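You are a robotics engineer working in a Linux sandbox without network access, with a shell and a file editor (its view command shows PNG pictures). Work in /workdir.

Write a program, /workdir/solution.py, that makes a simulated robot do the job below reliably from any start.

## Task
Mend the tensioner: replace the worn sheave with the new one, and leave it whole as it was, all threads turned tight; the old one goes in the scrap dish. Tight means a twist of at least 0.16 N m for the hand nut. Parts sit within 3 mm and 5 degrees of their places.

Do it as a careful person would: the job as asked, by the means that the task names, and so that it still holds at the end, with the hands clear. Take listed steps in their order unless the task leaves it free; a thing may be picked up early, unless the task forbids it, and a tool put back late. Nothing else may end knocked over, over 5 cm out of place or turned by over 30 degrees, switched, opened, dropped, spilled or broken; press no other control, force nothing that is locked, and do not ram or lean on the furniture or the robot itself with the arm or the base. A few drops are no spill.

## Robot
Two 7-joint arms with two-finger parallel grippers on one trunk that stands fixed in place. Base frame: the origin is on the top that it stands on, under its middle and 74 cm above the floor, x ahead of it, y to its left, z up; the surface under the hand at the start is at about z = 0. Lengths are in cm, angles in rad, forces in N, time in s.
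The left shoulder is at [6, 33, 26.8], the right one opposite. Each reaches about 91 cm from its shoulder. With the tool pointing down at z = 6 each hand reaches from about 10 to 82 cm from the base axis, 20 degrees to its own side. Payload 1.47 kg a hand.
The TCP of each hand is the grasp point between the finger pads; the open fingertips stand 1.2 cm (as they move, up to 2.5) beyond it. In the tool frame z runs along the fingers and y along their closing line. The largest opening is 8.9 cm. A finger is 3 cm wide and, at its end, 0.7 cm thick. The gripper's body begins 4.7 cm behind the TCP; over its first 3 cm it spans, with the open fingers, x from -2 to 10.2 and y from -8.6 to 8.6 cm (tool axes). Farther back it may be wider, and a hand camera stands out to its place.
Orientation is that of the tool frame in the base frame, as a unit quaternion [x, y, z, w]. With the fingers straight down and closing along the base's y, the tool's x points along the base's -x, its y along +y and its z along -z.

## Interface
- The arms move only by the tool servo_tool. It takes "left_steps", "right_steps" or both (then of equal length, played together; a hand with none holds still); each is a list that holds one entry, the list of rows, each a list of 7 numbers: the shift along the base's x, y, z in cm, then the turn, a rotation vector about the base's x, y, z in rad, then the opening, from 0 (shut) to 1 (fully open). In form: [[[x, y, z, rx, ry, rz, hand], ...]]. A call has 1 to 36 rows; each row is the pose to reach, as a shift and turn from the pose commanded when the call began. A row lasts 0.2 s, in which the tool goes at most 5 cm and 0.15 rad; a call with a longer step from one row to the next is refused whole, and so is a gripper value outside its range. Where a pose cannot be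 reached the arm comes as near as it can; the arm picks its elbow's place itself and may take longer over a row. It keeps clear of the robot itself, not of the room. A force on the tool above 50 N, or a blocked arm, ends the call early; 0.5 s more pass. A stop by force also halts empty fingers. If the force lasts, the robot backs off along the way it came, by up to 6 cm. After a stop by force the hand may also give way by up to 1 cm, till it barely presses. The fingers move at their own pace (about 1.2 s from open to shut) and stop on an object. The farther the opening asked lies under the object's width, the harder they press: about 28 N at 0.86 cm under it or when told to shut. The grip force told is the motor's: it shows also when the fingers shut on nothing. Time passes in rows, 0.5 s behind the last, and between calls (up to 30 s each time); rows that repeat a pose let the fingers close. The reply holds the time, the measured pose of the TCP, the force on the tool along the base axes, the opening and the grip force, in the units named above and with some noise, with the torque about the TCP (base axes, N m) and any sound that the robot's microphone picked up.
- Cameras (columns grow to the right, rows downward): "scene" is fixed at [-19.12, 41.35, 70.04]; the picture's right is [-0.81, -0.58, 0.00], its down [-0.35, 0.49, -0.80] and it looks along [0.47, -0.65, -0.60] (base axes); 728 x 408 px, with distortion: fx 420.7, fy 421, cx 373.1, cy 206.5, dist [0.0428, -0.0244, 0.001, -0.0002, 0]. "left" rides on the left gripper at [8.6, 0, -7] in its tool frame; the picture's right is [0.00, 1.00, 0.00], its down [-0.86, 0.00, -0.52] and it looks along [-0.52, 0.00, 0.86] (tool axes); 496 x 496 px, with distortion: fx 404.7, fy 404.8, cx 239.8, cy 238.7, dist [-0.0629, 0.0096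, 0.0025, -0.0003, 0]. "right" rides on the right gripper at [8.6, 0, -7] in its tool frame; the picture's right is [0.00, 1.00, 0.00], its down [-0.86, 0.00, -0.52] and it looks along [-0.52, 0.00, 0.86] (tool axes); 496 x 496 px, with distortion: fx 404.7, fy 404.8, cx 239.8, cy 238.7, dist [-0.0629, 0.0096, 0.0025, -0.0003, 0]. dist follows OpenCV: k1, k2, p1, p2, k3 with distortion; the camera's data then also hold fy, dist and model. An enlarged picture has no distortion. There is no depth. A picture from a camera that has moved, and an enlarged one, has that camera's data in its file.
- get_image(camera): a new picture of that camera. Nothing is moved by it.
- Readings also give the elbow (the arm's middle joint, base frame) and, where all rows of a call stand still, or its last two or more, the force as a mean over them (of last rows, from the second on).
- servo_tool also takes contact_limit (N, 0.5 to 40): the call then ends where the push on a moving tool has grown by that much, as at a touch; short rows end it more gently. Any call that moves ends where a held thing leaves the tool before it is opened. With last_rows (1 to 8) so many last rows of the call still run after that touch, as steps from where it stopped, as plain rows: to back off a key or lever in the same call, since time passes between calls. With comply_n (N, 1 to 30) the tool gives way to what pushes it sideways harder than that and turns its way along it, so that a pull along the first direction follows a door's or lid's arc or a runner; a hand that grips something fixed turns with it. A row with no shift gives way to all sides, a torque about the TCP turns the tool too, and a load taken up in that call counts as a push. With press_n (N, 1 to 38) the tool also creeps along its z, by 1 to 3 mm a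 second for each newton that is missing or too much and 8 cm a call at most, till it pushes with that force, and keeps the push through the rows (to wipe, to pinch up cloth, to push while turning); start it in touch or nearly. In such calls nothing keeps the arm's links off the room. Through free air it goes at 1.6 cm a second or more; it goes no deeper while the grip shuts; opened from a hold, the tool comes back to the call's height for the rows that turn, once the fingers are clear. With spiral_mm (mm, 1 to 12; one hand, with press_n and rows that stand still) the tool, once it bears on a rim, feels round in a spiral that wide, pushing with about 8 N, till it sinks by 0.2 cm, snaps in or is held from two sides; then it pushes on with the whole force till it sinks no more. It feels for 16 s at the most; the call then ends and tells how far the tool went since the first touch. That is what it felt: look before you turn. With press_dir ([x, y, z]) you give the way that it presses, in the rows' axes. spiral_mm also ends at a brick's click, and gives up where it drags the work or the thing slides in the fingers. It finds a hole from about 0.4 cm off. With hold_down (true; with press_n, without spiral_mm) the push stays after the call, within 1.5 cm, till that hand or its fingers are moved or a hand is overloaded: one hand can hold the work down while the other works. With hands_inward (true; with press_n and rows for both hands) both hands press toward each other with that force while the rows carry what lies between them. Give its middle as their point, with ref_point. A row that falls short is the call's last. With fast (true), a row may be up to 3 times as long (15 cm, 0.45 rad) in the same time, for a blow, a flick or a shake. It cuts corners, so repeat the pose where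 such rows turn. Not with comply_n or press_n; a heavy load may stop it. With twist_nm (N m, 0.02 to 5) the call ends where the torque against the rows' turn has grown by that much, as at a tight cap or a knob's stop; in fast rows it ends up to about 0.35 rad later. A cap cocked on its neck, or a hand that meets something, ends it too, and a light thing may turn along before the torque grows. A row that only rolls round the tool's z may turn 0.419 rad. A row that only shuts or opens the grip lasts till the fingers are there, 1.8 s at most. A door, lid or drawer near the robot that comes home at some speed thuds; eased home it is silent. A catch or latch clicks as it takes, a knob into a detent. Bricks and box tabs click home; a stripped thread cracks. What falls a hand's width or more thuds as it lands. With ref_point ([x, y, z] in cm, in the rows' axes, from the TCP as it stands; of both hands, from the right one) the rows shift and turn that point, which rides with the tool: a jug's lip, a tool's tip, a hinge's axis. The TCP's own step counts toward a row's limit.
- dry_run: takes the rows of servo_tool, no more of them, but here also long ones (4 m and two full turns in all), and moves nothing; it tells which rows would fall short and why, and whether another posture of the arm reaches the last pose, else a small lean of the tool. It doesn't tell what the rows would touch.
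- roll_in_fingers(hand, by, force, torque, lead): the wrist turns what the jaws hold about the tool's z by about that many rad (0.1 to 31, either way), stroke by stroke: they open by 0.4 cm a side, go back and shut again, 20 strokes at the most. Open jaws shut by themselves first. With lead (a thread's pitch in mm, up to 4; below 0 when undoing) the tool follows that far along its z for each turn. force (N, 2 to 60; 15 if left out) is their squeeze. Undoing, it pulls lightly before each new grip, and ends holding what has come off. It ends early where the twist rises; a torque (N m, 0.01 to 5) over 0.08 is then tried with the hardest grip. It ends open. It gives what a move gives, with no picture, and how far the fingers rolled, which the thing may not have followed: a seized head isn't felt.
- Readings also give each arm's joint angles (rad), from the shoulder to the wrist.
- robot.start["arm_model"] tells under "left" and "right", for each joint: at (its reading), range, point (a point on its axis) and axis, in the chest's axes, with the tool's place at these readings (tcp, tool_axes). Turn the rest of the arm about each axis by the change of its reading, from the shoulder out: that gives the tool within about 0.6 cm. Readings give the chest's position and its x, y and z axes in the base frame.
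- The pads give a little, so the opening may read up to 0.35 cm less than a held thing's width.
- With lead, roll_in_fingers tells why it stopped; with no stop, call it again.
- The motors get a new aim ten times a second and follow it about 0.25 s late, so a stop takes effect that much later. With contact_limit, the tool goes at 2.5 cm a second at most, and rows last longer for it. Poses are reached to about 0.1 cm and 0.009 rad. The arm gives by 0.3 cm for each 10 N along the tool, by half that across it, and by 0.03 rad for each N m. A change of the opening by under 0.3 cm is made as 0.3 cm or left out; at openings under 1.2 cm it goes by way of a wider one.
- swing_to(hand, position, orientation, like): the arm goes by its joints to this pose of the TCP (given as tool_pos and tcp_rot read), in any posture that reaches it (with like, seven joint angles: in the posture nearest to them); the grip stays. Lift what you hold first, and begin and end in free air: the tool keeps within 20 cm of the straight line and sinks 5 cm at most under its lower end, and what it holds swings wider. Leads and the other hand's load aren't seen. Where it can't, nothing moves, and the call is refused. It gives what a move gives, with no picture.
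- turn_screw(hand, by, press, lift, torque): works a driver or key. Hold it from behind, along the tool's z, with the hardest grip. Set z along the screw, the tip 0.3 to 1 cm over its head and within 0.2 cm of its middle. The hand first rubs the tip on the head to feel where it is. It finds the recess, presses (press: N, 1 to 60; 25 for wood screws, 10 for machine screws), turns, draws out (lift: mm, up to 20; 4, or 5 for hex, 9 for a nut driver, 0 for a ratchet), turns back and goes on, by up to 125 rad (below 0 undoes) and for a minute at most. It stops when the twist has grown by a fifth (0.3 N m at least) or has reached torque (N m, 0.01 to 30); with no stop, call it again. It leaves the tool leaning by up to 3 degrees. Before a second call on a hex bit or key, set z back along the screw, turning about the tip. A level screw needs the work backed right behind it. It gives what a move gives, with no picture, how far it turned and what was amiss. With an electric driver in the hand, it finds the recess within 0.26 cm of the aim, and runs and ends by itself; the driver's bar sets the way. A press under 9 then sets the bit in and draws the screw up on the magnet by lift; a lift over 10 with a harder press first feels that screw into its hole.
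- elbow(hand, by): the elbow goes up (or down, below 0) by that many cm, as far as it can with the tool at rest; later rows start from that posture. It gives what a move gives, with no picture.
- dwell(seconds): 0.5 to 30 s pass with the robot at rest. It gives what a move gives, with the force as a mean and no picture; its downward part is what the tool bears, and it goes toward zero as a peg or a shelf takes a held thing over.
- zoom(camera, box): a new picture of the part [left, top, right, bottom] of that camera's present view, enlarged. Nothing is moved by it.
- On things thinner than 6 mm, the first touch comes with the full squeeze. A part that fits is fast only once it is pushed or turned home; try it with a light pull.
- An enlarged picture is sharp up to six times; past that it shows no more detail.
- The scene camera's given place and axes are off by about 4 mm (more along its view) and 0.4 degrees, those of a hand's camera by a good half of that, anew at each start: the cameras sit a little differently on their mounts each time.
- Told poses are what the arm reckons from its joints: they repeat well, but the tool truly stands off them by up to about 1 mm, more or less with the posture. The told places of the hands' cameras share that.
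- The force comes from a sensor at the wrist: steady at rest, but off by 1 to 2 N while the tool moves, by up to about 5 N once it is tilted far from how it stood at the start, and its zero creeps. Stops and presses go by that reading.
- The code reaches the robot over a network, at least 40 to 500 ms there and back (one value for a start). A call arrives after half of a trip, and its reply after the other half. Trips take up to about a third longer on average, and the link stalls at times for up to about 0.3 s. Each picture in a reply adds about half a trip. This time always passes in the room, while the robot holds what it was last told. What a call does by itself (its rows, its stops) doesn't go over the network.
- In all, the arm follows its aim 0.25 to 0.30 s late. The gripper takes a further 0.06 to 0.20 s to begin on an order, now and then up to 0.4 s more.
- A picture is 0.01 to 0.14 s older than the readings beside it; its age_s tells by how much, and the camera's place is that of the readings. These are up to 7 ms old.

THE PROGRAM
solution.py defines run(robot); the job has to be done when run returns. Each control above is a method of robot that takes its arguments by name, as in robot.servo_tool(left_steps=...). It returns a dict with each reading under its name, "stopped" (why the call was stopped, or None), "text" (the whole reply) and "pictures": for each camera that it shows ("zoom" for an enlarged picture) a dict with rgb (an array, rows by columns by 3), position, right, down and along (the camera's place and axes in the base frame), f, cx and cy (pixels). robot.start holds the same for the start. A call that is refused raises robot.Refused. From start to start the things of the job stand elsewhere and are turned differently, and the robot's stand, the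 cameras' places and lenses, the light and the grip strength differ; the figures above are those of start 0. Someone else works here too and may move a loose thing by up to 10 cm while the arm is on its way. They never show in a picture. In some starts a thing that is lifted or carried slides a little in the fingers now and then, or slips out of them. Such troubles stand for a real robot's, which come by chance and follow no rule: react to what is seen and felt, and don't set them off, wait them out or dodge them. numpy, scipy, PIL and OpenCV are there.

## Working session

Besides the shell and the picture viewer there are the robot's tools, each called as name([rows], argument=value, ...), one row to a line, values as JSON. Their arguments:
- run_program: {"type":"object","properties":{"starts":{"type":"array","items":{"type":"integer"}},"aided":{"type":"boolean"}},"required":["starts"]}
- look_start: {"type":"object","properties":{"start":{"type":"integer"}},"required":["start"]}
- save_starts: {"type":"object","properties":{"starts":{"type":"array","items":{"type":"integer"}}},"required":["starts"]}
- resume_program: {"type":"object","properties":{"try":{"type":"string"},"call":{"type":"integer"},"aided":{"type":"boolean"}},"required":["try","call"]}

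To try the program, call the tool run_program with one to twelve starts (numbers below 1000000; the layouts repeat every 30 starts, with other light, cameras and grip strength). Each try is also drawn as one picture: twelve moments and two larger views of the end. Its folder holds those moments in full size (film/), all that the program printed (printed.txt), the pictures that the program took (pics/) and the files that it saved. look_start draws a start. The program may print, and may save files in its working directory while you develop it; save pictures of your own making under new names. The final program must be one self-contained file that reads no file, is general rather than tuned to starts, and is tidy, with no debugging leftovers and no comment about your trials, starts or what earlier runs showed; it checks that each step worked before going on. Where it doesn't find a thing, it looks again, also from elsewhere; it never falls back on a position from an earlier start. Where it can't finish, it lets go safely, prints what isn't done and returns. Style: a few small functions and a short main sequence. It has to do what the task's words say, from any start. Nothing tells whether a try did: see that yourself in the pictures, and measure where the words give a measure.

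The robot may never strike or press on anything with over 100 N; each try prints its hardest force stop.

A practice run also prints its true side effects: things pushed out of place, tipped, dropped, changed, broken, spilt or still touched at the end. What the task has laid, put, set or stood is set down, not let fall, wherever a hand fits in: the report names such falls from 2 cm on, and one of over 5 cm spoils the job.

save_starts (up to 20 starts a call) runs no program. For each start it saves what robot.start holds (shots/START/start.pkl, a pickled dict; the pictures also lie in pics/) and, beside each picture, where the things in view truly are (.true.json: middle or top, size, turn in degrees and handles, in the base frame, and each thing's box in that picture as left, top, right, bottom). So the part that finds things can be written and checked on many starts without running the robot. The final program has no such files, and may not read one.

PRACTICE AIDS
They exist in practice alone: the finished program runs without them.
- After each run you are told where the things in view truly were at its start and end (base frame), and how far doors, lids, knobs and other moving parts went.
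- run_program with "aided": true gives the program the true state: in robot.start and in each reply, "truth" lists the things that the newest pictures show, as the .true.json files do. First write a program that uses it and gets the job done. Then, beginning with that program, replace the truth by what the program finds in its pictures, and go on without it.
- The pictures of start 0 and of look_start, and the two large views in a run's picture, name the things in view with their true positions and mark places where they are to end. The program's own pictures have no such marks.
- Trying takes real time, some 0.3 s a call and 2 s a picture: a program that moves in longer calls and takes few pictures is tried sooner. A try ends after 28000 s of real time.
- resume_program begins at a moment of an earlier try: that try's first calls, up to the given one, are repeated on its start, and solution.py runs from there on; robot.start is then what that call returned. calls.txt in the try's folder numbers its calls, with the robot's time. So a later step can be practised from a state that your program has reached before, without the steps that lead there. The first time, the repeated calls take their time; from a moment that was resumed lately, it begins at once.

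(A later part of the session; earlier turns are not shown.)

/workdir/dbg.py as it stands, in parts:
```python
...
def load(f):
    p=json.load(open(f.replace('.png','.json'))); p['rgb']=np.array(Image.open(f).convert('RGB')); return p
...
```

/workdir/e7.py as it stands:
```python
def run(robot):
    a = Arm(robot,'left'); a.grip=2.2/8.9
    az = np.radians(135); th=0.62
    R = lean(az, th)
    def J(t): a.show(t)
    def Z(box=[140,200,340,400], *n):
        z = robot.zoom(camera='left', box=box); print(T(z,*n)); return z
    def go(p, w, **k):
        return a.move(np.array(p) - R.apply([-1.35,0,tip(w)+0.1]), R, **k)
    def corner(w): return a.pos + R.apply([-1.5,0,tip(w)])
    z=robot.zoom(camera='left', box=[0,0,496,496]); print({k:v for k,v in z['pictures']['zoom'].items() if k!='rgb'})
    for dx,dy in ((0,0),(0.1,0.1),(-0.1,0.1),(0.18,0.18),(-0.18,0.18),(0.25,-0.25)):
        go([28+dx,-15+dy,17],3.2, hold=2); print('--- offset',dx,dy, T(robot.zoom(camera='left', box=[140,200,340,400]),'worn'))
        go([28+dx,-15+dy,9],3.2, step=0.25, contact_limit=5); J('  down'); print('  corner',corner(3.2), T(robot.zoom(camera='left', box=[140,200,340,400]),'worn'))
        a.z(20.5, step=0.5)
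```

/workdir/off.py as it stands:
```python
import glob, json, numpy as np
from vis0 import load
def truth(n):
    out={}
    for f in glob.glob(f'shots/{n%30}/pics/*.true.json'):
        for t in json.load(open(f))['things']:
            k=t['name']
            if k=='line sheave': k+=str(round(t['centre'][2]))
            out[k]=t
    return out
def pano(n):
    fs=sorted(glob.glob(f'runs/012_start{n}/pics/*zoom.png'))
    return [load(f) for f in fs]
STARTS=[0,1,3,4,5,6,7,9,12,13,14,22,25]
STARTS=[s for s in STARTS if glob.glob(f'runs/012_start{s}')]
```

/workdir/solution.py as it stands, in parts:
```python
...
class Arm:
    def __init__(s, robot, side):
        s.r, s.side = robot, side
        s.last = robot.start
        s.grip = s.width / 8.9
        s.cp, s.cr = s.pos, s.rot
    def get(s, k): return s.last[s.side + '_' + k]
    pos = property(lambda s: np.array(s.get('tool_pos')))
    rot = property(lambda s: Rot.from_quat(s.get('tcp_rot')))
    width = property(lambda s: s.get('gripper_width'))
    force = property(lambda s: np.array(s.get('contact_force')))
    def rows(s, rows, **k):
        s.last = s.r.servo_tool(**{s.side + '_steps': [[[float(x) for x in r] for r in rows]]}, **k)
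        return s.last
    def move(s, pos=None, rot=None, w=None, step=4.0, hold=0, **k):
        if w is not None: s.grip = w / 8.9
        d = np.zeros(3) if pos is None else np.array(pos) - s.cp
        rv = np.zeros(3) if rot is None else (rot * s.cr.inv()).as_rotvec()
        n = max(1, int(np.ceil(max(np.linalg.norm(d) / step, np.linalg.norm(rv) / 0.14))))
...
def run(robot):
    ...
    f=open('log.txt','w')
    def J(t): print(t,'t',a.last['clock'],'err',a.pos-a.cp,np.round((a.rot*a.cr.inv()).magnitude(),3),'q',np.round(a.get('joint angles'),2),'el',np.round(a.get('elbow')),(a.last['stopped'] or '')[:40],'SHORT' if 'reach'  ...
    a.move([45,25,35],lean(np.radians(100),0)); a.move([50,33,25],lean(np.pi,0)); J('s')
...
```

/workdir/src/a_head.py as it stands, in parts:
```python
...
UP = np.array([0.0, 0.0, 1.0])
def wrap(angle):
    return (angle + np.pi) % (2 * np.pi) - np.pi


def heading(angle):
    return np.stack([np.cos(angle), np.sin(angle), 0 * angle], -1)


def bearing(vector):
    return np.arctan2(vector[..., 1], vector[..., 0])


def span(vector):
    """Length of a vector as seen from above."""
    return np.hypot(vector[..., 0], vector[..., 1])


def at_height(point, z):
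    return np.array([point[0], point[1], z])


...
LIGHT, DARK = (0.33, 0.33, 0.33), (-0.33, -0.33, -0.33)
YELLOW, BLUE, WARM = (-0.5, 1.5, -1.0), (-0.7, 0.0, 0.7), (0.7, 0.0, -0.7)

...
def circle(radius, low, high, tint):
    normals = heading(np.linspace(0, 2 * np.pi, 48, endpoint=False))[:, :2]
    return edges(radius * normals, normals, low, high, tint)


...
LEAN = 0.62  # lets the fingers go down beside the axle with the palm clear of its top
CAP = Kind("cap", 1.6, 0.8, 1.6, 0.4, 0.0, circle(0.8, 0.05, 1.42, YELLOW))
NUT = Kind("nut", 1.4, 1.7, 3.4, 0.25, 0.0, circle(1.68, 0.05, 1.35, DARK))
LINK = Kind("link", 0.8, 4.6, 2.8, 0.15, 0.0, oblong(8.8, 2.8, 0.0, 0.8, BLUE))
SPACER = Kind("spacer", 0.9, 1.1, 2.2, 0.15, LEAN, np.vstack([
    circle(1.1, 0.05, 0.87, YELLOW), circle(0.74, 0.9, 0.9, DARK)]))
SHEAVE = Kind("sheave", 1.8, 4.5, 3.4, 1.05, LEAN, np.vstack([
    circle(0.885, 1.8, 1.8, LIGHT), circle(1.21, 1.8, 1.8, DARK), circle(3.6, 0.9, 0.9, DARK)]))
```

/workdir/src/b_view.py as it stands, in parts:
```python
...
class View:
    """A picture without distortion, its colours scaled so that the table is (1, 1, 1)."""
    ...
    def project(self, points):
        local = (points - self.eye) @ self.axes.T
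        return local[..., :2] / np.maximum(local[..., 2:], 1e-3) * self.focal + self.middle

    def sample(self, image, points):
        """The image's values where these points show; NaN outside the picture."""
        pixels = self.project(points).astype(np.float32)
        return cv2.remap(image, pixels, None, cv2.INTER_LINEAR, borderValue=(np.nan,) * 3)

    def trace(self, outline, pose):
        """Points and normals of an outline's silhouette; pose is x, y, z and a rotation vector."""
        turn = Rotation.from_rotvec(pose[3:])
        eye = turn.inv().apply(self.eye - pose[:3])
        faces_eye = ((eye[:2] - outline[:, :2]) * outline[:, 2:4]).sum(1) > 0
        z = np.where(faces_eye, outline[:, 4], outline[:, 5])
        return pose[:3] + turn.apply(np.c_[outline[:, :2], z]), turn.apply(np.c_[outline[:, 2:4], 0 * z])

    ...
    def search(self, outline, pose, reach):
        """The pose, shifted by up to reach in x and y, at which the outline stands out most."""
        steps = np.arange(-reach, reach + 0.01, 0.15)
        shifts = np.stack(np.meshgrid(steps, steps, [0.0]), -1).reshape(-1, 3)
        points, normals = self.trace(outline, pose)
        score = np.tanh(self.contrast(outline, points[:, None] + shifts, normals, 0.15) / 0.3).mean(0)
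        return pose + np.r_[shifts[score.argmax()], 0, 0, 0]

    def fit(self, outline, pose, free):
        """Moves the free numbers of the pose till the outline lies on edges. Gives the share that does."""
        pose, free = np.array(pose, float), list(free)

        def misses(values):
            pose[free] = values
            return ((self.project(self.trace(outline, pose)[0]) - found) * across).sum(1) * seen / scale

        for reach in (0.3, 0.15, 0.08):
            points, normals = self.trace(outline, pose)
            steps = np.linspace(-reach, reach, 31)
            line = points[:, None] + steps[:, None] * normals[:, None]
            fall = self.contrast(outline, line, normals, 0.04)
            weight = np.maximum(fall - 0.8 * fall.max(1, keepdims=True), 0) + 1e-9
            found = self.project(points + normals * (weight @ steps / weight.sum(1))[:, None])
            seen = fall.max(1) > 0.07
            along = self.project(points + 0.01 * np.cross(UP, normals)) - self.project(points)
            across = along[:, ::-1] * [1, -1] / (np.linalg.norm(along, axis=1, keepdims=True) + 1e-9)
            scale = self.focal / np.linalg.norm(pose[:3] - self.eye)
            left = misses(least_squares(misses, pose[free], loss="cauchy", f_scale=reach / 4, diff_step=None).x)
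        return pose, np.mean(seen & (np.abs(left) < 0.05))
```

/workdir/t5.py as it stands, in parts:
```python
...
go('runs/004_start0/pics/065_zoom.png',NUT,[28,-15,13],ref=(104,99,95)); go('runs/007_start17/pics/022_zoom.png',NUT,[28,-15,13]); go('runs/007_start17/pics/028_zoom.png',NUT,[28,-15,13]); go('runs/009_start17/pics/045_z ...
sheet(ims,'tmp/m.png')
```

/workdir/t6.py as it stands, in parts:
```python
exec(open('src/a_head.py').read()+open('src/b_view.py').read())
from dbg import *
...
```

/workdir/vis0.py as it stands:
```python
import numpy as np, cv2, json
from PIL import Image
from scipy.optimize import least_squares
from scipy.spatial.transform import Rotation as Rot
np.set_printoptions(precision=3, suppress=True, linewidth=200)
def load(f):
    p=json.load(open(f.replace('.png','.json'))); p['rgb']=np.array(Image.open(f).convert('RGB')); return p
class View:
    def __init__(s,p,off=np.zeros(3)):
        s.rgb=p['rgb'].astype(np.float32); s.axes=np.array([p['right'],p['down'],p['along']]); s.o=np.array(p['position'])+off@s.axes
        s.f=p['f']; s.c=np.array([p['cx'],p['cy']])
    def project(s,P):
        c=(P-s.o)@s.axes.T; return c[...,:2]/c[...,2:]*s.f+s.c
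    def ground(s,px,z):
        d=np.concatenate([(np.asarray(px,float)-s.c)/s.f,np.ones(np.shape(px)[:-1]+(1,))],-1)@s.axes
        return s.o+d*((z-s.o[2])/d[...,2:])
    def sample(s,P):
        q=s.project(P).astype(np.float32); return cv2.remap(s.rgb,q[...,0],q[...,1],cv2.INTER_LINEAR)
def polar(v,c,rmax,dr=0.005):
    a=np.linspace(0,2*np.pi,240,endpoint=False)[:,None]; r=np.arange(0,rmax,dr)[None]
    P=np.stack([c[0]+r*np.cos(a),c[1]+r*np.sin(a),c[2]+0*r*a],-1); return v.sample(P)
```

```bash
cd /workdir && python3 - <<'EOF'
s=open('src/a_head.py').read()
s=s.replace("circle(1.68, 0.05, 1.35, DARK)","circle(1.67, 0.17, 1.25, DARK)")
s=s.replace("circle(1.1, 0.05, 0.87, YELLOW), circle(0.74","circle(1.1, 0.85, 0.9, YELLOW), circle(0.74")
s=s.replace("circle(3.6, 0.9","circle(3.62, 0.9")
s=s.replace(", WARM = (-0.5, 1.5, -1.0), (-0.7, 0.0, 0.7), (0.7, 0.0, -0.7)"," = (-0.4, 1.3, -0.8), (-0.7, 0.0, 0.7)")
s+='''# The tensioner from its base up, with the height of each part's foot.
STACK = [(SHEAVE, 2.2), (SPACER, 4.0), (SHEAVE, 4.9), (SPACER, 6.7), (SHEAVE, 7.6), (SPACER, 9.4),
         (SHEAVE, 10.3), (LINK, 12.1), (NUT, 13.0), (CAP, 14.5)]
SHOULDER_TOP, STUD_TOP, POST_TOP = 12.0, 15.4, 13.5  # the axle narrows to a threaded stud
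POST_GAP = 5.6  # from the axle to the guard post
PITCH_MM = 1.25
DISH_FLOOR = 0.4


@dataclass(eq=False)
class Part:
    kind: Kind
    place: np.ndarray  # where it was last known to be
    seat: np.ndarray = None  # where it belongs
    yaw: float = 0.0
    worn: bool = False


class Stuck(Exception):
    """The job can't go on."""


class Retry(Exception):
    """This part has to be found and taken again."""

'''
open('src/a_head.py','w').write(s)
s=open('src/b_view.py').read().replace(", diff_step=None","")
open('src/b_view.py','w').write(s)
EOF
cat > src/c_map.py <<'EOF'

CELL = 0.5
GRID = np.stack(np.meshgrid(np.arange(-15, 110, CELL), np.arange(-90, 90, CELL), [0.0], indexing="ij"), -1)[:, :, 0]
# Lowest and highest hue, least saturation, least brightness beside the table's.
ORANGE, RED, LEMON, NAVY = (15, 42, 0.45, 0.9), (-12, 10, 0.4, 0.7), (44, 68, 0.4, 1.1), (200, 232, 0.4, 0.7)


def tinted(colour):
    def test(view):
        hue, saturation, value = cv2.split(cv2.cvtColor(view.rgb, cv2.COLOR_RGB2HSV))
        return ((hue - colour[0]) % 360 < colour[1] - colour[0]) & (saturation > colour[2]) & (value > colour[3])
    return test


def largest(mask):
    labels, _ = ndimage.label(mask)
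    return labels == 1 + np.bincount(labels.ravel(), minlength=2)[1:].argmax()


def bare(view):
    """The pixels that show the bare table: its widest smooth, grey stretch."""
    log = np.log(cv2.GaussianBlur(view.rgb, (0, 0), 1.5) + 0.02)
    grey = log.mean(2)
    plain = (np.ptp(log, axis=2) < 0.16) & (grey > -0.7) & (grey < 0.3) & (np.hypot(*np.gradient(grey)) < 0.02)
    return largest(ndimage.binary_opening(plain, iterations=4))


def share(views, test, z):
    """For each cell of the grid at this height, the share of the pictures in which it passes the test."""
    passed, shown = 0.0, 0.5
    for view in views:
        masks = np.dstack([test(view), view.rgb.max(2) > 0.3]).astype(np.float32)
        cells = np.nan_to_num(view.sample(masks, GRID + z * UP))
        passed, shown = passed + cells[..., 0], shown + cells[..., 1]
    return passed / shown


def ring(cells, inner, outer):
    """The mean of a map over a ring round each cell."""
    n = int(outer / CELL)
    radius = np.hypot(*np.mgrid[-n:n + 1, -n:n + 1]) * CELL
    kernel = ((radius >= inner) & (radius <= outer)).astype(np.float32)
    return cv2.filter2D(cells.astype(np.float32), -1, kernel / kernel.sum(), borderType=cv2.BORDER_CONSTANT)


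def peak(score, least):
    return GRID.reshape(-1, 3)[score.argmax()].copy() if score.max() > least else None


def read(cells, points):
    index = np.moveaxis((points - GRID[0, 0])[..., :2] / CELL, -1, 0)
    return ndimage.map_coordinates(cells, index, order=1)


class Bench:
    """Where the things stand and where the table is free."""

    def __init__(self, views):
        table = share(views, bare, 0.0)
        lit = ring(share(views, tinted(LEMON), 15.5), 0, 0.6) * ring(share(views, tinted(ORANGE), 11.2), 2.5, 4.2)
        self.axle = peak(lit, 0.2)
        self.dish = peak(ring(share(views, tinted(RED), 1.5), 0, 7.5), 0.55)
        self.spare = peak(ring(share(views, tinted(ORANGE), 0.9), 1.7, 4.2) * ring(table, 5.5, 7.5), 0.3)
        self.missing = [name for name, place in
                        (("tensioner", self.axle), ("scrap dish", self.dish), ("new sheave", self.spare)) if place is None]
        if self.missing:
            return
        link = share(views, tinted(NAVY), 12.6) * (span(GRID - self.axle) < 8)
        self.post = bearing(((GRID - self.axle) * link[..., None]).sum((0, 1)))
        free = largest(ndimage.binary_closing(table > 0.25, iterations=2) | (span(GRID - self.spare) < 6))
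        self.room = ndimage.distance_transform_edt(free) * CELL
        low = (span(GRID - self.axle - 2 * heading(self.post)) < 12) | (span(GRID - self.dish) < 11.5)
        tall = ndimage.binary_opening(~(free | low), iterations=2, border_value=1)
        self.to_tall = ndimage.distance_transform_edt(~tall) * CELL
        self.loose = []

    def clearance(self, points, ignore=None):
        """How far points are from all that stands on the table. Whatever isn't known counts as tall."""
        gaps = [(read(self.to_tall, points), 28.0), (span(points - self.dish) - 9.9, 3.0)]
        gaps += [(span(points - part.place) - part.kind.radius, part.kind.height)
                 for part in self.loose if part is not ignore]
        if ignore is not self:
            gaps += [(span(points - self.axle) - 4.5, 16.0), (span(points - self.axle - 2 * heading(self.post)) - 10, 2.5),
                     (span(points - self.axle - POST_GAP * heading(self.post)) - 2, POST_TOP)]
        return np.min([np.hypot(np.maximum(gap, 0), np.maximum(points[..., 2] - top, 0)) for gap, top in gaps], 0)

EOF
cat > src/d_hand.py <<'EOF'

# ---------------------------------------------------------------- moving

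WHOLE, NEAR = [0, 0, 496, 496], [100, 160, 380, 440]  # boxes of a hand's picture
FULL_OPENING, FINGER_TIP = 8.9, 2.52
HIGH = 18.5  # finger tips this high carry any part over the tensioner
# Balls (x, y, z, radius) in the tool's frame that cover the fingers, the palm, the camera and the body.
BALLS = np.array([(x, side * y, z, radius) for side in (-1, 1) for x, y, z, radius in (
    (0, 3, 1.2, 1.5), (0, 4, -2.5, 2.2), (0, 3.5, -7, 3.5), (8, 2.5, -8, 2.5))]
    + [(0, 0, -12, 5.5), (0, 0, -18, 5.5), (0, 0, -25, 6.5)])


def attitude(azimuth, tilt):
    """The tool pointing down, its top leant by tilt toward the azimuth, its camera on the far side."""
    return Rotation.from_euler("ZY", np.stack(np.broadcast_arrays(azimuth, tilt + np.pi), -1))


def pinch(tilt):
    """The point in the tool's frame that is on a held part's axis, level with the fingers' lowest edge."""
    return np.array([-1.5, 0, FINGER_TIP]) + np.interp(tilt, [0, LEAN], [1.5, 0.18]) * np.array(
        [np.cos(tilt), 0, np.sin(tilt)])


class Hand:
    """One arm. Its point is the pinch point; its turn is its azimuth counted from the way to its shoulder."""

    def __init__(self, robot, side):
        self.robot, self.side, self.reply = robot, side, robot.start
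        self.sign = 1 if side == "left" else -1
        self.shoulder = np.array([6.0, 33.0 * self.sign, 26.8])
        self.opening, self.tilt, self.usual_turn = FULL_OPENING, 0.0, 0.4 * self.sign
        self.table_colour, self.mount_error = None, np.zeros(3)

    def reading(self, name):
        return np.array(self.reply[f"{self.side}_{name}"])

    rotation = property(lambda self: Rotation.from_quat(self.reading("tcp_rot")))
    point = property(lambda self: self.reading("tool_pos") + self.rotation.apply(pinch(self.tilt)))
    azimuth = property(lambda self: bearing(self.rotation.apply([0, 1, 0])) - np.pi / 2)
    width = property(lambda self: float(self.reading("gripper_width")))
    force = property(lambda self: self.reading("contact_force"))

    def inward(self, points):
        return bearing(self.shoulder - points)

    def turn(self):
        wrist = self.sign * self.reading("joint angles")[6] if self.tilt == 0 else 0.0
        return wrist + wrap(self.azimuth - self.inward(self.point) - wrist)

    def rows(self, rows, **options):
        """Plays rows of shift and turn. Gives the reason if they were cut short."""
        steps = [[*map(float, row), self.opening / FULL_OPENING] for row in rows]
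        self.reply = self.robot.servo_tool(**{f"{self.side}_steps": [steps]}, **options)
        return self.reply["stopped"]

    def follow(self, places, rotations, **options):
        for first in range(0, len(places), 36):
            some = slice(first, first + 36)
            turns = (rotations[some] * self.rotation.inv()).as_rotvec()
            if self.rows(np.hstack([places[some] - self.reading("tool_pos"), turns]), **options):
                break
        return self.reply["stopped"]

    def go(self, point, rotation=None, step=3.0, **options):
        """Takes the pinch point straight there, step cm a row."""
        start, now = self.point, self.rotation
        swing = np.zeros(3) if rotation is None else (rotation * now.inv()).as_rotvec()
        count = int(max(np.linalg.norm(point - start) / step, np.linalg.norm(swing) / 0.1)) + 1
        done = np.arange(1, count + 1)[:, None] / count
        rotations = Rotation.from_rotvec(done * swing) * now
        return self.follow(start + done * (point - start) - rotations.apply(pinch(self.tilt)), rotations, **options)

    def rise(self, by, step, **options):
        return self.go(self.point + by * UP, step=step, **options)

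    def set_opening(self, opening):
        self.opening = float(np.clip(opening, 0, FULL_OPENING))
        self.rows([np.zeros(6)])

    def arc(self, point, turn, tilt):
        """Points, turns and tilts of a way to this pose that goes round the shoulder."""
        start = np.array([span(self.point - self.shoulder), bearing(self.point - self.shoulder), self.point[2],
                          self.turn(), self.tilt])
        change = np.array([span(point - self.shoulder), bearing(point - self.shoulder), point[2], turn, tilt]) - start
        length = np.linalg.norm(change[:3] * [1, start[0] + max(change[0], 0), 1])
        count = int(max(length / 3.5, (abs(change[1] + change[3]) + abs(change[4])) / 0.12)) + 2
        reach, angle, z, turns, tilts = (start + np.linspace(0, 1, count + 1)[1:, None] * change).T
        return at_height(self.shoulder, 0) + reach[:, None] * heading(angle) + z[:, None] * UP, turns, tilts

    def swing(self, point, turn, tilt):
        points, turns, tilts = self.arc(point, turn, tilt)
        rotations = attitude(self.inward(points) + turns, tilts)
        self.tilt = tilt
        return self.follow(points - rotations.apply([pinch(each) for each in tilts]), rotations)

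    def ease(self, bench, points, turns, tilt, ignore=None):
        """By how many cm each pose is clear of the things and inside the arm's range."""
        axes = attitude(self.inward(points) + turns, tilt).as_matrix()
        balls = points[:, None] + np.einsum("nij,kj->nki", axes, BALLS[:, :3] - pinch(tilt))
        flange, along = balls[:, -1], axes[:, :, 2]
        back = heading(self.inward(flange))
        back -= along * (back * along).sum(1, keepdims=True)
        wrist = flange + 7.6 * back / np.linalg.norm(back, axis=1, keepdims=True)
        stretch = np.linalg.norm(wrist - self.shoulder, axis=1)
        clear = (bench.clearance(balls, ignore) - BALLS[:, 3]).min(1)
        return np.min([clear, bench.clearance(wrist, ignore) - 6, 64.5 - stretch, (stretch - 17) / 2,
                       10 * (2.4 - np.abs(turns))], 0)

    def best_turn(self, bench, point, tilt, ignore=None):
        """The easiest turn at this point, and how easy it is."""
        turns = np.linspace(-2.3, 2.3, 47)
        ease = self.ease(bench, np.tile(point, (len(turns), 1)), turns, tilt, ignore)
        best = (np.minimum(ease, 3) - 0.7 * np.abs(turns - self.usual_turn)).argmax()
        return turns[best], ease[best]

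    def travel(self, bench, point, turn, tilt):
        """Goes up, across at the lowest height that is clear, and stays over the point."""
        points, turns, tilts = self.arc(point, turn, tilt)
        if span(point - self.point) < 3 and abs(turn - self.turn()) < 0.2 and tilt == self.tilt:
            return self.swing(at_height(point, max(point[2], self.point[2])), turn, tilt)
        heights = np.arange(max(HIGH, point[2]), max(HIGH, point[2]) + 17, 4)
        ease = [min(self.ease(bench, at_height(each, z)[None], one[None], lean, bench)[0]
                    for each, one, lean in zip(points, turns, tilts)) for z in heights]
        z = heights[np.minimum(ease, 0.5).argmax()]
        if self.point[2] < z - 1 and self.rise(z - self.point[2], 3.0):
            return self.reply["stopped"]
        return self.swing(at_height(point, z if self.point[2] < z + 1 else self.point[2]), turn, tilt)

    def picture(self, box):
        return self.robot.zoom(camera=self.side, box=box)["pictures"]["zoom"]

    def look(self, box=NEAR):
        return View(self.picture(box), self.table_colour, self.mount_error)

    def holds(self, kind):
        return abs(self.width - kind.width) < 0.4

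EOF
cat > src/e_job.py <<'EOF'

# ---------------------------------------------------------------- getting ready

LOOKOUT = 42.5


def panorama(hand):
    """Pictures all round from where the hand is, taken by turning its wrist."""
    here, pictures = at_height(hand.point, LOOKOUT), []
    hand.go(here)
    for turn in np.copysign(1, hand.turn()) * np.linspace(2.7, -2.7, 8):
        hand.swing(here, turn, 0.0)
        pictures.append(hand.picture(WHOLE))
    hand.swing(here, 0.0, 0.0)
    if hand.table_colour is None:
        hand.table_colour = np.median([picture["rgb"][:200:4, ::4] for picture in pictures], (0, 1, 2))
    return [View(picture, hand.table_colour, hand.mount_error) for picture in pictures]


def survey(hands):
    views = [view for hand in hands for view in panorama(hand)]
    bench = Bench(views)
    for hand in hands:
        if bench.missing:
            hand.swing(at_height(hand.shoulder, LOOKOUT) + [42, 0, 0], 0.0, 0.0)
            views += panorama(hand)
            bench = Bench(views)
    if bench.missing:
        raise Stuck("can't find the " + ", nor the ".join(bench.missing))
    return bench


def retire(hand, bench):
    """Takes a hand up and out to its own side, as far as the table was seen to be free there."""
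    places = at_height(hand.shoulder, LOOKOUT) + 29 * heading(hand.sign * np.linspace(0, 1.4, 8))
    free = [place for place, room in zip(places, read(bench.room, places)) if room > 7]
    hand.travel(bench, free[-1] if free else places[0], 0.0, 0.0)


def choose_worker(hands, bench):
    """The hand that works best at the axle, leaning away from the guard post; sets its usual turn."""
    choices = []
    for hand in hands:
        turns = wrap(bench.post + np.pi + np.linspace(-0.95, 0.95, 21) - hand.inward(bench.axle))
        ease = hand.ease(bench, np.tile(at_height(bench.axle, 6), (len(turns), 1)), turns, LEAN, bench)
        merit = np.minimum(ease, 3) - 2 * np.abs(np.abs(turns) - 0.45) - 0.15 * abs(span(bench.axle - hand.shoulder) - 52)
        choices.append((merit.max(), turns[merit.argmax()], hand))
    _, turn, hand = max(choices, key=lambda choice: choice[0])
    hand.usual_turn = turn
    return hand


def calibrate(hand, bench):
    """Looks at the cap from three sides: what turns with the hand is its camera's error, the rest is the axle."""
    cap, over = at_height(bench.axle, STACK[-1][1]), at_height(bench.axle, HIGH)
    hand.travel(bench, over, -2.0, 0.0)
    terms, found = [], []
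    for turn in (-2.0, 0.0, 2.0):
        hand.swing(over, turn, 0.0)
        view = hand.look()
        pose, match = view.fit(CAP.outline, view.search(CAP.outline, np.r_[cap, 0, 0, 0], 2.0), (0, 1))
        if match < 0.5:
            raise Stuck("can't make out the cap")
        terms.append(np.hstack([np.eye(2), -hand.rotation.as_matrix()[:2, :2]]))
        found.append(pose[:2])
    solved = np.linalg.lstsq(np.vstack(terms), np.concatenate(found), rcond=None)[0]
    LOG("calibrate", solved, np.vstack(terms) @ solved - np.concatenate(found))
    bench.axle = at_height(solved, 0.0)
    hand.mount_error = view.axes @ hand.rotation.apply([*solved[2:], 0])


def free_spot(bench, part, hand, taker=None):
    """A place on the bare table to lay a part where the hand, and the one that is to take it, can get at it."""
    spots = GRID[::3, ::3].reshape(-1, 3)
    room = np.min([read(bench.room, spots), span(spots - bench.dish) - 10]
                  + [span(spots - other.place) - other.kind.radius for other in bench.loose if other is not part], 0)
    spots = spots[room > max(part.kind.radius + 2, 4.5)]
    grips, reach = spots + part.kind.grip * UP, span(spots - hand.shoulder)
    ease = hand.ease(bench, grips, np.full(len(spots), hand.usual_turn), part.kind.tilt, part)
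    if taker:
        ease = np.minimum(ease, taker.ease(bench, grips, np.zeros(len(spots)), 0.0, part))
    best = (np.minimum(ease, 3) - 0.05 * span(spots - bench.axle) - 0.15 * np.maximum(42 - reach, 0)).argmax()
    LOG("spot", part.kind.name, spots[best], ease[best], reach[best])
    return spots[best]


# ---------------------------------------------------------------- handling parts

def measure(hand, part, place, reach=1.0, free=(0, 1)):
    """A part's pose near this place by a close look, or None if it isn't there."""
    view, outline = hand.look(), part.kind.outline
    free = (*free, 5) if part.kind is LINK else free
    pose, match = view.fit(outline, view.search(outline, np.r_[place, 0, 0, part.yaw], reach), free)
    LOG("measure", part.kind.name, pose, round(match, 2), "off", pose[:3] - place, view=view, item=(outline, pose))
    if part.kind is SHEAVE and match > 0.4:
        web = view.sample(view.rgb, (pose[:3] + 0.9 * UP + 4.05 * heading(np.linspace(0, 6.28, 48)))[None])
        LOG("colour", np.nanpercentile(web[0], 70, axis=0))
        part.worn = np.nanpercentile(web[..., 0], 70) < 1.45
    return pose if match > 0.4 else None


def grasp(hand, part):
    """Comes down from just over a part and shuts on it."""
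    grip = part.place + part.kind.grip * UP
    hand.go(grip + 1.0 * UP, step=0.5, contact_limit=5)
    hand.go(grip, step=0.15, contact_limit=4)
    LOG("grasp", hand.point - grip, hand.force, hand.reply["stopped"])
    if hand.point[2] < grip[2] + 0.3:
        hand.set_opening(part.kind.width - 1.2)
    LOG("shut", hand.width, hand.point - grip, hand.force)
    if not hand.holds(part.kind):
        let_go(hand, part)
        raise Retry(f"the fingers missed the {part.kind.name}")
    hand.grip = hand.point[2] - part.place[2]


def let_go(hand, part):
    hand.set_opening(part.kind.width + 1.2)
    hand.rise(3.0, 1.0)


def unscrew(hand):
    centre, square = hand.point, attitude(hand.azimuth, 0.0)
    for _ in range(6):
        hand.reply = hand.robot.roll_in_fingers(hand=hand.side, by=-4 * np.pi, force=40, lead=-PITCH_MM)
        LOG("unscrew", hand.point, hand.width, hand.reply["text"].split("\n")[-3:])
        if hand.holds(NUT):
            return
        hand.opening = hand.width
        hand.go(at_height(centre, hand.point[2]), square)
    raise Stuck("the nut doesn't come off")


def take_off(hand, bench, part):
    """Lifts the topmost part off the axle."""
    kind = part.kind
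    azimuth = bench.post + np.pi if kind is LINK else hand.inward(bench.axle) + hand.usual_turn
    over = part.place + (kind.grip + 2.5) * UP
    hand.opening = kind.width + 1.2
    hand.travel(bench, over, wrap(azimuth - hand.inward(over)), kind.tilt)
    hand.go(over, attitude(azimuth, kind.tilt), step=1.0, contact_limit=6)
    pose = measure(hand, part, part.place)
    if pose is None:
        raise Stuck(f"can't make out the {kind.name} on the axle")
    part.place, part.yaw = pose[:3], pose[5]
    if kind is LINK:
        bench.post = part.yaw
        part.place = part.seat = at_height(bench.axle, part.place[2]) + POST_GAP / 2 * heading(bench.post)
        hand.go(at_height(part.place, over[2]), attitude(bench.post + np.pi, 0.0))
    elif kind is SHEAVE:
        bench.hubs.append(part.place)
    else:
        part.seat = part.place
    grasp(hand, part)
    if kind is NUT:
        unscrew(hand)
    if kind is CAP:
        hand.rise(2.0, 0.1)
    hand.rise(STUD_TOP + kind.grip + 0.6 - hand.point[2], 0.3, contact_limit=15)
    LOG("lifted", hand.point, hand.force, hand.width, hand.reply["stopped"])
    if hand.reply["stopped"] or not hand.holds(kind):
        raise Stuck(f"the {kind.name} doesn't come off")


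def take_up(hand, bench, part, tilt):
    """Picks a part up from the table."""
    kind = part.kind
    over = part.place + (kind.grip + 3.0) * UP
    turn = hand.best_turn(bench, part.place + kind.grip * UP, tilt, part)[0]
    if kind is LINK:
        turn = wrap(part.yaw + np.pi - hand.inward(over))
    hand.opening = kind.width + 1.6
    hand.travel(bench, over, turn, tilt)
    hand.go(over, attitude(hand.inward(over) + turn, tilt), step=2.0)
    pose = measure(hand, part, part.place, 2.0)
    if pose is None:
        raise Stuck(f"can't find the {kind.name}")
    part.place, part.yaw = pose[:3], pose[5]
    if kind is LINK:
        hand.go(at_height(part.place, over[2]), attitude(part.yaw + np.pi, 0.0))
    grasp(hand, part)
    bench.loose.remove(part)


def lay_down(hand, bench, part, place, turn):
    """Sets the held part down at this place."""
    grip = place + part.kind.grip * UP
    hand.travel(bench, grip, turn, hand.tilt)
    hand.go(grip + 3.5 * UP, attitude(hand.inward(place) + turn, hand.tilt), step=2.0)
    hand.go(grip + 0.9 * UP, step=0.5, contact_limit=4)
    if not hand.reply["stopped"]:
        hand.go(grip - 0.5 * UP, step=0.08, contact_limit=2)
    LOG("laid", hand.point - grip, hand.force, hand.width, hand.reply["stopped"])
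    part.place, part.yaw = at_height(hand.point, place[2]), hand.azimuth + np.pi
    let_go(hand, part)
    bench.loose.append(part)


def park(hand, bench, part, taker=None):
    lay_down(hand, bench, part, free_spot(bench, part, hand, taker), hand.usual_turn)


def scrap(hand, helper, bench, part):
    """Puts the held sheave in the dish, by way of the table and the other hand if that is out of reach."""
    floor = at_height(bench.dish, DISH_FLOOR)
    turn, ease = hand.best_turn(bench, floor + 3.5 * UP, hand.tilt)
    LOG("dish ease", turn, ease)
    if ease > 0:
        return lay_down(hand, bench, part, floor, turn)
    park(hand, bench, part, helper)
    retire(hand, bench)
    choices = [(helper.best_turn(bench, floor + 3.5 * UP, tilt), tilt) for tilt in (0.0, LEAN)]
    LOG("helper", choices)
    (turn, ease), tilt = max(choices, key=lambda choice: min(choice[0][1], 0.3))
    take_up(helper, bench, part, tilt)
    lay_down(helper, bench, part, floor, turn)
    retire(helper, bench)


def put_on(hand, bench, part):
    """Lowers the held part over the axle to its seat."""
    kind, seat = part.kind, part.seat
    if kind.tilt:
        seat = at_height(np.median(bench.hubs, 0), seat[2])
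    azimuth = bench.post + np.pi if kind is LINK else hand.inward(bench.axle) + hand.usual_turn
    over = at_height(seat, STUD_TOP + 0.8 + hand.grip)
    hand.travel(bench, over, wrap(azimuth - hand.inward(over)), kind.tilt)
    hand.go(over, attitude(azimuth, kind.tilt), step=1.0)
    part.yaw = hand.azimuth + np.pi
    pose = measure(hand, part, hand.point - hand.grip * UP, 0.6, (0, 1, 2, 3, 4) if kind is SHEAVE else (0, 1))
    if pose is None:
        raise Stuck(f"can't make out the {kind.name} in the hand")
    offset = at_height(hand.point - pose[:3], hand.grip)
    rotation = Rotation.from_rotvec(wrap(bench.post - pose[5]) * UP * (kind is LINK)) * hand.rotation
    for z, step in ((STUD_TOP + 0.3, 0.2), (STUD_TOP - 0.6, 0.1), (STUD_TOP - kind.height, 0.2), (SHOULDER_TOP + 0.3, 0.3),
                    (SHOULDER_TOP - 0.6, 0.08), (seat[2] + 0.5, 0.3), (seat[2] - 0.4, 0.08)):
        if seat[2] - 0.5 < z < hand.point[2] - hand.grip - 0.05:
            stopped = hand.go(at_height(seat, z) + offset, rotation, step, contact_limit=8 if z > seat[2] else 4)
            LOG("lower", z, hand.point - offset - at_height(seat, 0), hand.force, stopped)
            if stopped:
                break
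            if z == STUD_TOP - kind.height:
                measure(hand, part, hand.point - offset, 0.3)
    measure(hand, part, hand.point - offset, 0.3)
    if kind is NUT:
        for _ in range(6):
            hand.reply = hand.robot.roll_in_fingers(hand=hand.side, by=4 * np.pi, force=30, lead=PITCH_MM, torque=0.25)
            LOG("screw", hand.point - offset, hand.width, hand.reply["text"].split("\n")[-3:])
            hand.opening = hand.width
            if hand.reply["stopped"]:
                break
            hand.go(at_height(seat + offset, hand.point[2]), rotation)
    if kind is CAP:
        for _ in range(12):
            hand.rise(-0.15, 0.1)
            LOG("press", hand.point - offset, hand.force)
            if hand.force[2] > 30:
                break
    let_go(hand, part)
    hand.rise(max(HIGH - hand.point[2], 0.1), 1.0)


def mend(hands, bench):
    hand = choose_worker(hands, bench)
    helper = hands[hand is hands[0]]
    LOG("worker", hand.side, hand.usual_turn)
    spare = Part(SHEAVE, bench.spare)
    bench.loose.append(spare)
    bench.hubs = []
    retire(helper, bench)
    calibrate(hand, bench)
    stripped = []
    for kind, z in reversed(STACK):
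        seat = at_height(bench.axle, z) + (kind is LINK) * POST_GAP / 2 * heading(bench.post)
        part = Part(kind, seat, seat, bench.post)
        take_off(hand, bench, part)
        if part.worn:
            break
        park(hand, bench, part)
        stripped.append(part)
    scrap(hand, helper, bench, part)
    spare.seat = part.seat
    for part in [spare, *reversed(stripped)]:
        take_up(hand, bench, part, part.kind.tilt)
        put_on(hand, bench, part)
    retire(hand, bench)


def run(robot):
    hands = [Hand(robot, "left"), Hand(robot, "right")]
    try:
        mend(hands, survey(hands))
    except Stuck as trouble:
        print("Not done:", trouble)
EOF
cat > src/z_dev.py <<'EOF'


# ======== development only
import pickle, os, time, traceback, json
from PIL import Image
np.set_printoptions(precision=2, suppress=True, linewidth=220)
_DEV = {'n': 0, 'ims': [], 'f': None, 'clock': 0}
def LOG(*a, view=None, item=None):
    a = [round(float(x), 2) if isinstance(x, (float, np.floating)) else (x[:70] if isinstance(x, str) else x) for x in a]
    print(f"[{_DEV['n']} {_DEV['clock']:.0f}s]", *a, file=_DEV['f'], flush=True)
    if view is not None:
        im = (view.rgb * 110).clip(0, 255).astype(np.uint8); size = 260
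        q = view.project(view.trace(*item)[0]); c = (q.min(0) + q.max(0)) / 2; h = max(np.ptp(q, axis=0).max() * .7, 20)
        k = size / (2 * h); M = np.array([[k, 0, size / 2 - k * c[0]], [0, k, size / 2 - k * c[1]]])
        im = cv2.warpAffine(im, M, (size, size), flags=cv2.INTER_CUBIC)
        for x in q:
            x = M @ np.r_[x, 1]
            if np.abs(x).max() < 1e4: cv2.circle(im, (int(x[0] * 16), int(x[1] * 16)), 14, (0, 255, 0), -1, cv2.LINE_AA, 4)
        cv2.putText(im, f"{_DEV['n']} {a[1]} {a[3]}", (3, 14), 0, .45, (255, 255, 255), 1)
        _DEV['ims'].append(im)
class _Tape:
    """records replies; replays those of an earlier try up to a call"""
    def __init__(s, robot, tape=None):
        s.robot, s.Refused, s.old, s.tape = robot, robot.Refused, tape or [], []
        s.start = s.old[0] if s.old else robot.start
        s.tape.append(s.pack(s.start))
    def pack(s, r):
        r = dict(r); r['pictures'] = {k: {**p, 'rgb': p['rgb'] if p['rgb'].ndim == 1 else cv2.imencode('.png', p['rgb'])[1].ravel()} for k, p in r.get('pictures', {}).items()}
        return r
    def __getattr__(s, name):
        def call(**k):
            _DEV['n'] += 1
            if _DEV['n'] < len(s.old):
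                r = dict(s.old[_DEV['n']]); assert r['_name'] == name, (name, r['_name'], _DEV['n'])
                r['pictures'] = {a: {**p, 'rgb': cv2.imdecode(p['rgb'], 1)} for a, p in r['pictures'].items()}
            else:
                r = getattr(s.robot, name)(**k); r['_name'] = name; r['_args'] = k
            s.tape.append(s.pack(r)); _DEV['clock'] = r.get('clock', _DEV['clock'])
            odd = [l for l in r['text'].split('\n') if not l.startswith(('left_', 'right_', 'chest', 'clock')) and 'allow a turn' not in l and 'as much as was asked' not in l]
            if odd and name != 'zoom': print(f"[{_DEV['n']}]   >>", ' | '.join(odd)[:260], file=_DEV['f'], flush=True)
            return r
        return call
_run = run
def run(robot):
    _DEV['f'] = open('log.txt', 'w')
    old = None
    if REPLAY: old = pickle.load(open(f'/workdir/{REPLAY[0]}/tape.pkl', 'rb'))[:REPLAY[1] + 1]
    t = _Tape(robot, old)
    try: _run(t)
    except Exception: traceback.print_exc(file=_DEV['f']); print('CRASH', traceback.format_exc()[-300:])
    _DEV['f'].flush()
    pickle.dump(t.tape, open('tape.pkl', 'wb'))
    ims = _DEV['ims']
    if ims:
        while len(ims) % 7: ims.append(ims[0] * 0)
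        Image.fromarray(np.vstack([np.hstack(ims[i:i + 7]) for i in range(0, len(ims), 7)])).save('fits.png')
EOF
cat > build.sh <<'EOF'
#!/bin/bash
# build.sh [try call]  -> development solution.py
cat src/a_head.py src/b_view.py src/c_map.py src/d_hand.py src/e_job.py src/z_dev.py > solution.py
if [ -n "$1" ]; then echo "REPLAY = ('$1', $2)" >> solution.py; else echo "REPLAY = None" >> solution.py; fi
python3 -m py_compile solution.py
EOF
chmod +x build.sh; ./build.sh
cat > t7.py <<'EOF'
from off import *
import types,sys,time
exec(open('solution.py').read())
_DEV['f']=sys.stdout
import matplotlib; matplotlib.use('Agg'); import matplotlib.pyplot as plt
fig,ax=plt.subplots(3,4,figsize=(18,11))
for n,a in zip(STARTS,ax.ravel()):
    ps=pano(n); vs=[]
    for side in (0,1):
        P=ps[8*side:8*side+8]; ref=np.median([p['rgb'][:200:4,::4] for p in P],(0,1,2)); vs+=[View(p,ref,np.zeros(3)) for p in P]
    t=time.time(); b=Bench(vs); R=types.SimpleNamespace(start=None); hands=[Hand(R,'left'),Hand(R,'right')]
    h=choose_worker(hands,b); hp=hands[h is hands[0]]
    sp=Part(SHEAVE,b.spare); b.loose.append(sp); out=[]
    _DEV['f']=open('/dev/null','w')
    for k in (CAP,NUT,LINK,SHEAVE,SPACER,SHEAVE,SPACER,SHEAVE):
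        p=Part(k,None); p.place=free_spot(b,p,h,hp if len(b.loose)==8 else None)
        out.append('%.1f/%d'%(h.ease(b,p.place[None]+k.grip*UP,np.array([h.usual_turn]),k.tilt)[0],span(p.place-h.shoulder))); b.loose.append(p)
    fl=at_height(b.dish,3.9)
    print(n,h.side,round(h.usual_turn,2),*out,'spare',np.array(h.best_turn(b,sp.place+UP,LEAN,sp)),'dish',np.array([h.best_turn(b,fl,LEAN),hp.best_turn(b,fl,0),hp.best_turn(b,fl,LEAN)]).ravel(),round(time.time()-t,1))
    a.imshow(np.minimum(b.to_tall,3)+np.minimum(b.room,3),extent=(-90,90,110,-15)); a.set_xlim(80,-80); a.set_ylim(-15,100); a.set_title(n)
    for p in b.loose: a.add_patch(plt.Circle(p.place[1::-1],p.kind.radius,color={'cap':'y','nut':'k','link':'b','spacer':'g'}.get(p.kind.name,'orange')))
plt.tight_layout(); plt.savefig('tmp/m.png',dpi=85)
EOF
python3 t7.py
```

```text
Traceback (most recent call last):
  File "/workdir/t7.py", line 5, in <module>
    import matplotlib; matplotlib.use('Agg'); import matplotlib.pyplot as plt
    ^^^^^^^^^^^^^^^^^
ModuleNotFoundError: No module named 'matplotlib'
```

```bash
cd /workdir && cat > t7.py <<'EOF'
from off import *
import types,sys,time
exec(open('solution.py').read())
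ims=[]
for n in STARTS:
    ps=pano(n); vs=[]
    for side in (0,1):
        P=ps[8*side:8*side+8]; ref=np.median([p['rgb'][:200:4,::4] for p in P],(0,1,2)); vs+=[View(p,ref,np.zeros(3)) for p in P]
    t=time.time(); b=Bench(vs); R=types.SimpleNamespace(start=None); hands=[Hand(R,'left'),Hand(R,'right')]
    h=choose_worker(hands,b); hp=hands[h is hands[0]]
    sp=Part(SHEAVE,b.spare); b.loose.append(sp); out=[]
    _DEV['f']=open('/dev/null','w')
    for k in (CAP,NUT,LINK,SHEAVE,SPACER,SHEAVE,SPACER,SHEAVE):
        p=Part(k,None); p.place=free_spot(b,p,h,hp if len(b.loose)==8 else None)
        out.append('%.1f/%d'%(h.ease(b,p.place[None]+k.grip*UP,np.array([h.usual_turn]),k.tilt)[0],span(p.place-h.shoulder))); b.loose.append(p)
    fl=at_height(b.dish,3.9)
    print(n,h.side,round(h.usual_turn,2),*out,'spare',np.array(h.best_turn(b,sp.place+UP,LEAN,sp)),'dish',np.array([h.best_turn(b,fl,LEAN),hp.best_turn(b,fl,0),hp.best_turn(b,fl,LEAN)]).ravel(),round(time.time()-t,1))
    im=np.dstack([(np.minimum(b.to_tall,1)+np.minimum(b.room,1))*90]*3).astype(np.uint8).copy()
    px=lambda p:(int((p[1]+90)*2),int((p[0]+15)*2))
    for p in b.loose: cv2.circle(im,px(p.place),int(p.kind.radius*2),{'cap':(255,255,0),'nut':(0,0,0),'link':(0,0,255),'spacer':(0,160,0)}.get(p.kind.name,(255,128,0) if p is not sp else (255,0,255)),-1)
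    for x in hands: cv2.circle(im,px(x.shoulder),4,(255,0,0),-1)
    cv2.circle(im,px(b.axle),9,(255,128,0),1)
    ims.append(im[::-1,::-1])
Image.fromarray(np.vstack([np.hstack(ims[i:i+4]) for i in (0,4,8)])).save('tmp/m.png')
EOF
python3 t7.py
```

```text
0 left 0.45 3.3/68 3.3/37 2.0/50 3.1/42 2.3/41 3.7/53 3.3/42 0.8/37 spare [-1.4   2.93] dish [ 0.1  -0.68 -0.4   0.72 -1.2   1.26] 1.8
1 left 0.39 3.0/66 2.8/69 4.2/42 2.2/40 3.3/51 3.4/42 3.3/56 -0.2/37 spare [2.1 3. ] dish [ 0.1  -0.55 -0.4   0.72 -1.3   1.35] 1.8
3 left 0.83 3.1/62 3.1/47 3.2/55 3.1/76 1.2/45 0.3/77 -0.1/67 -2.4/82 spare [-1.   -0.89] dish [  0.1  -10.24  -0.4    0.72  -0.4    1.35] 1.8
5 left -0.47 3.1/42 3.7/49 3.6/41 3.3/70 3.2/51 3.1/68 3.3/80 3.5/53 spare [-1.1   3.05] dish [-0.9   1.35 -0.4   0.72  0.7   1.35] 1.8
6 left 0.34 3.1/62 3.0/63 4.2/42 3.0/79 1.6/40 3.9/52 0.0/45 -1.7/32 spare [1.6  2.97] dish [-0.1   1.35 -0.4  -0.98 -1.6   1.35] 1.8
7 left 0.27 3.3/45 3.2/51 4.1/58 2.8/49 3.3/42 4.4/49 3.3/67 2.5/41 spare [-0.9   3.47] dish [ 0.1  -5.5  -0.4   0.72 -1.    1.14] 1.8
9 left -0.49 3.5/53 3.0/59 3.4/68 3.0/46 3.2/42 3.1/48 3.2/77 3.6/55 spare [-0.6   1.56] dish [-0.9   1.35 -0.4   0.72  0.7   1.35] 1.7
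12 left 0.44 3.9/43 3.5/45 3.3/45 3.9/56 3.1/43 3.3/51 3.3/64 3.2/42 spare [0.3  2.52] dish [ 0.1  -9.27 -0.4   0.72 -1.    1.35] 1.7
13 left 0.43 3.1/63 2.5/50 2.9/40 3.2/45 3.6/53 3.0/42 3.2/58 -0.5/34 spare [1.2  3.16] dish [ 0.2   1.35 -0.4   0.72 -1.3   0.9 ] 1.8
14 left 0.25 3.2/58 3.6/57 3.1/42 4.3/53 3.0/42 3.3/49 1.9/40 1.0/83 spare [1.6  3.09] dish [ 0.    1.35 -0.4  -2.03 -1.8   1.35] 1.8
22 left -0.44 3.6/53 3.2/42 3.3/45 3.0/74 3.2/79 3.6/53 3.1/78 1.0/37 spare [-0.4   6.43] dish [-0.9   1.35 -0.4   0.72  0.7   1.35] 1.7
25 left -0.45 3.2/42 3.4/68 3.2/46 3.1/74 3.2/51 3.0/68 3.7/77 2.0/39 spare [-0.5   3.35] dish [-0.9   1.35 -0.4   0.72  0.7   1.35] 1.8
```

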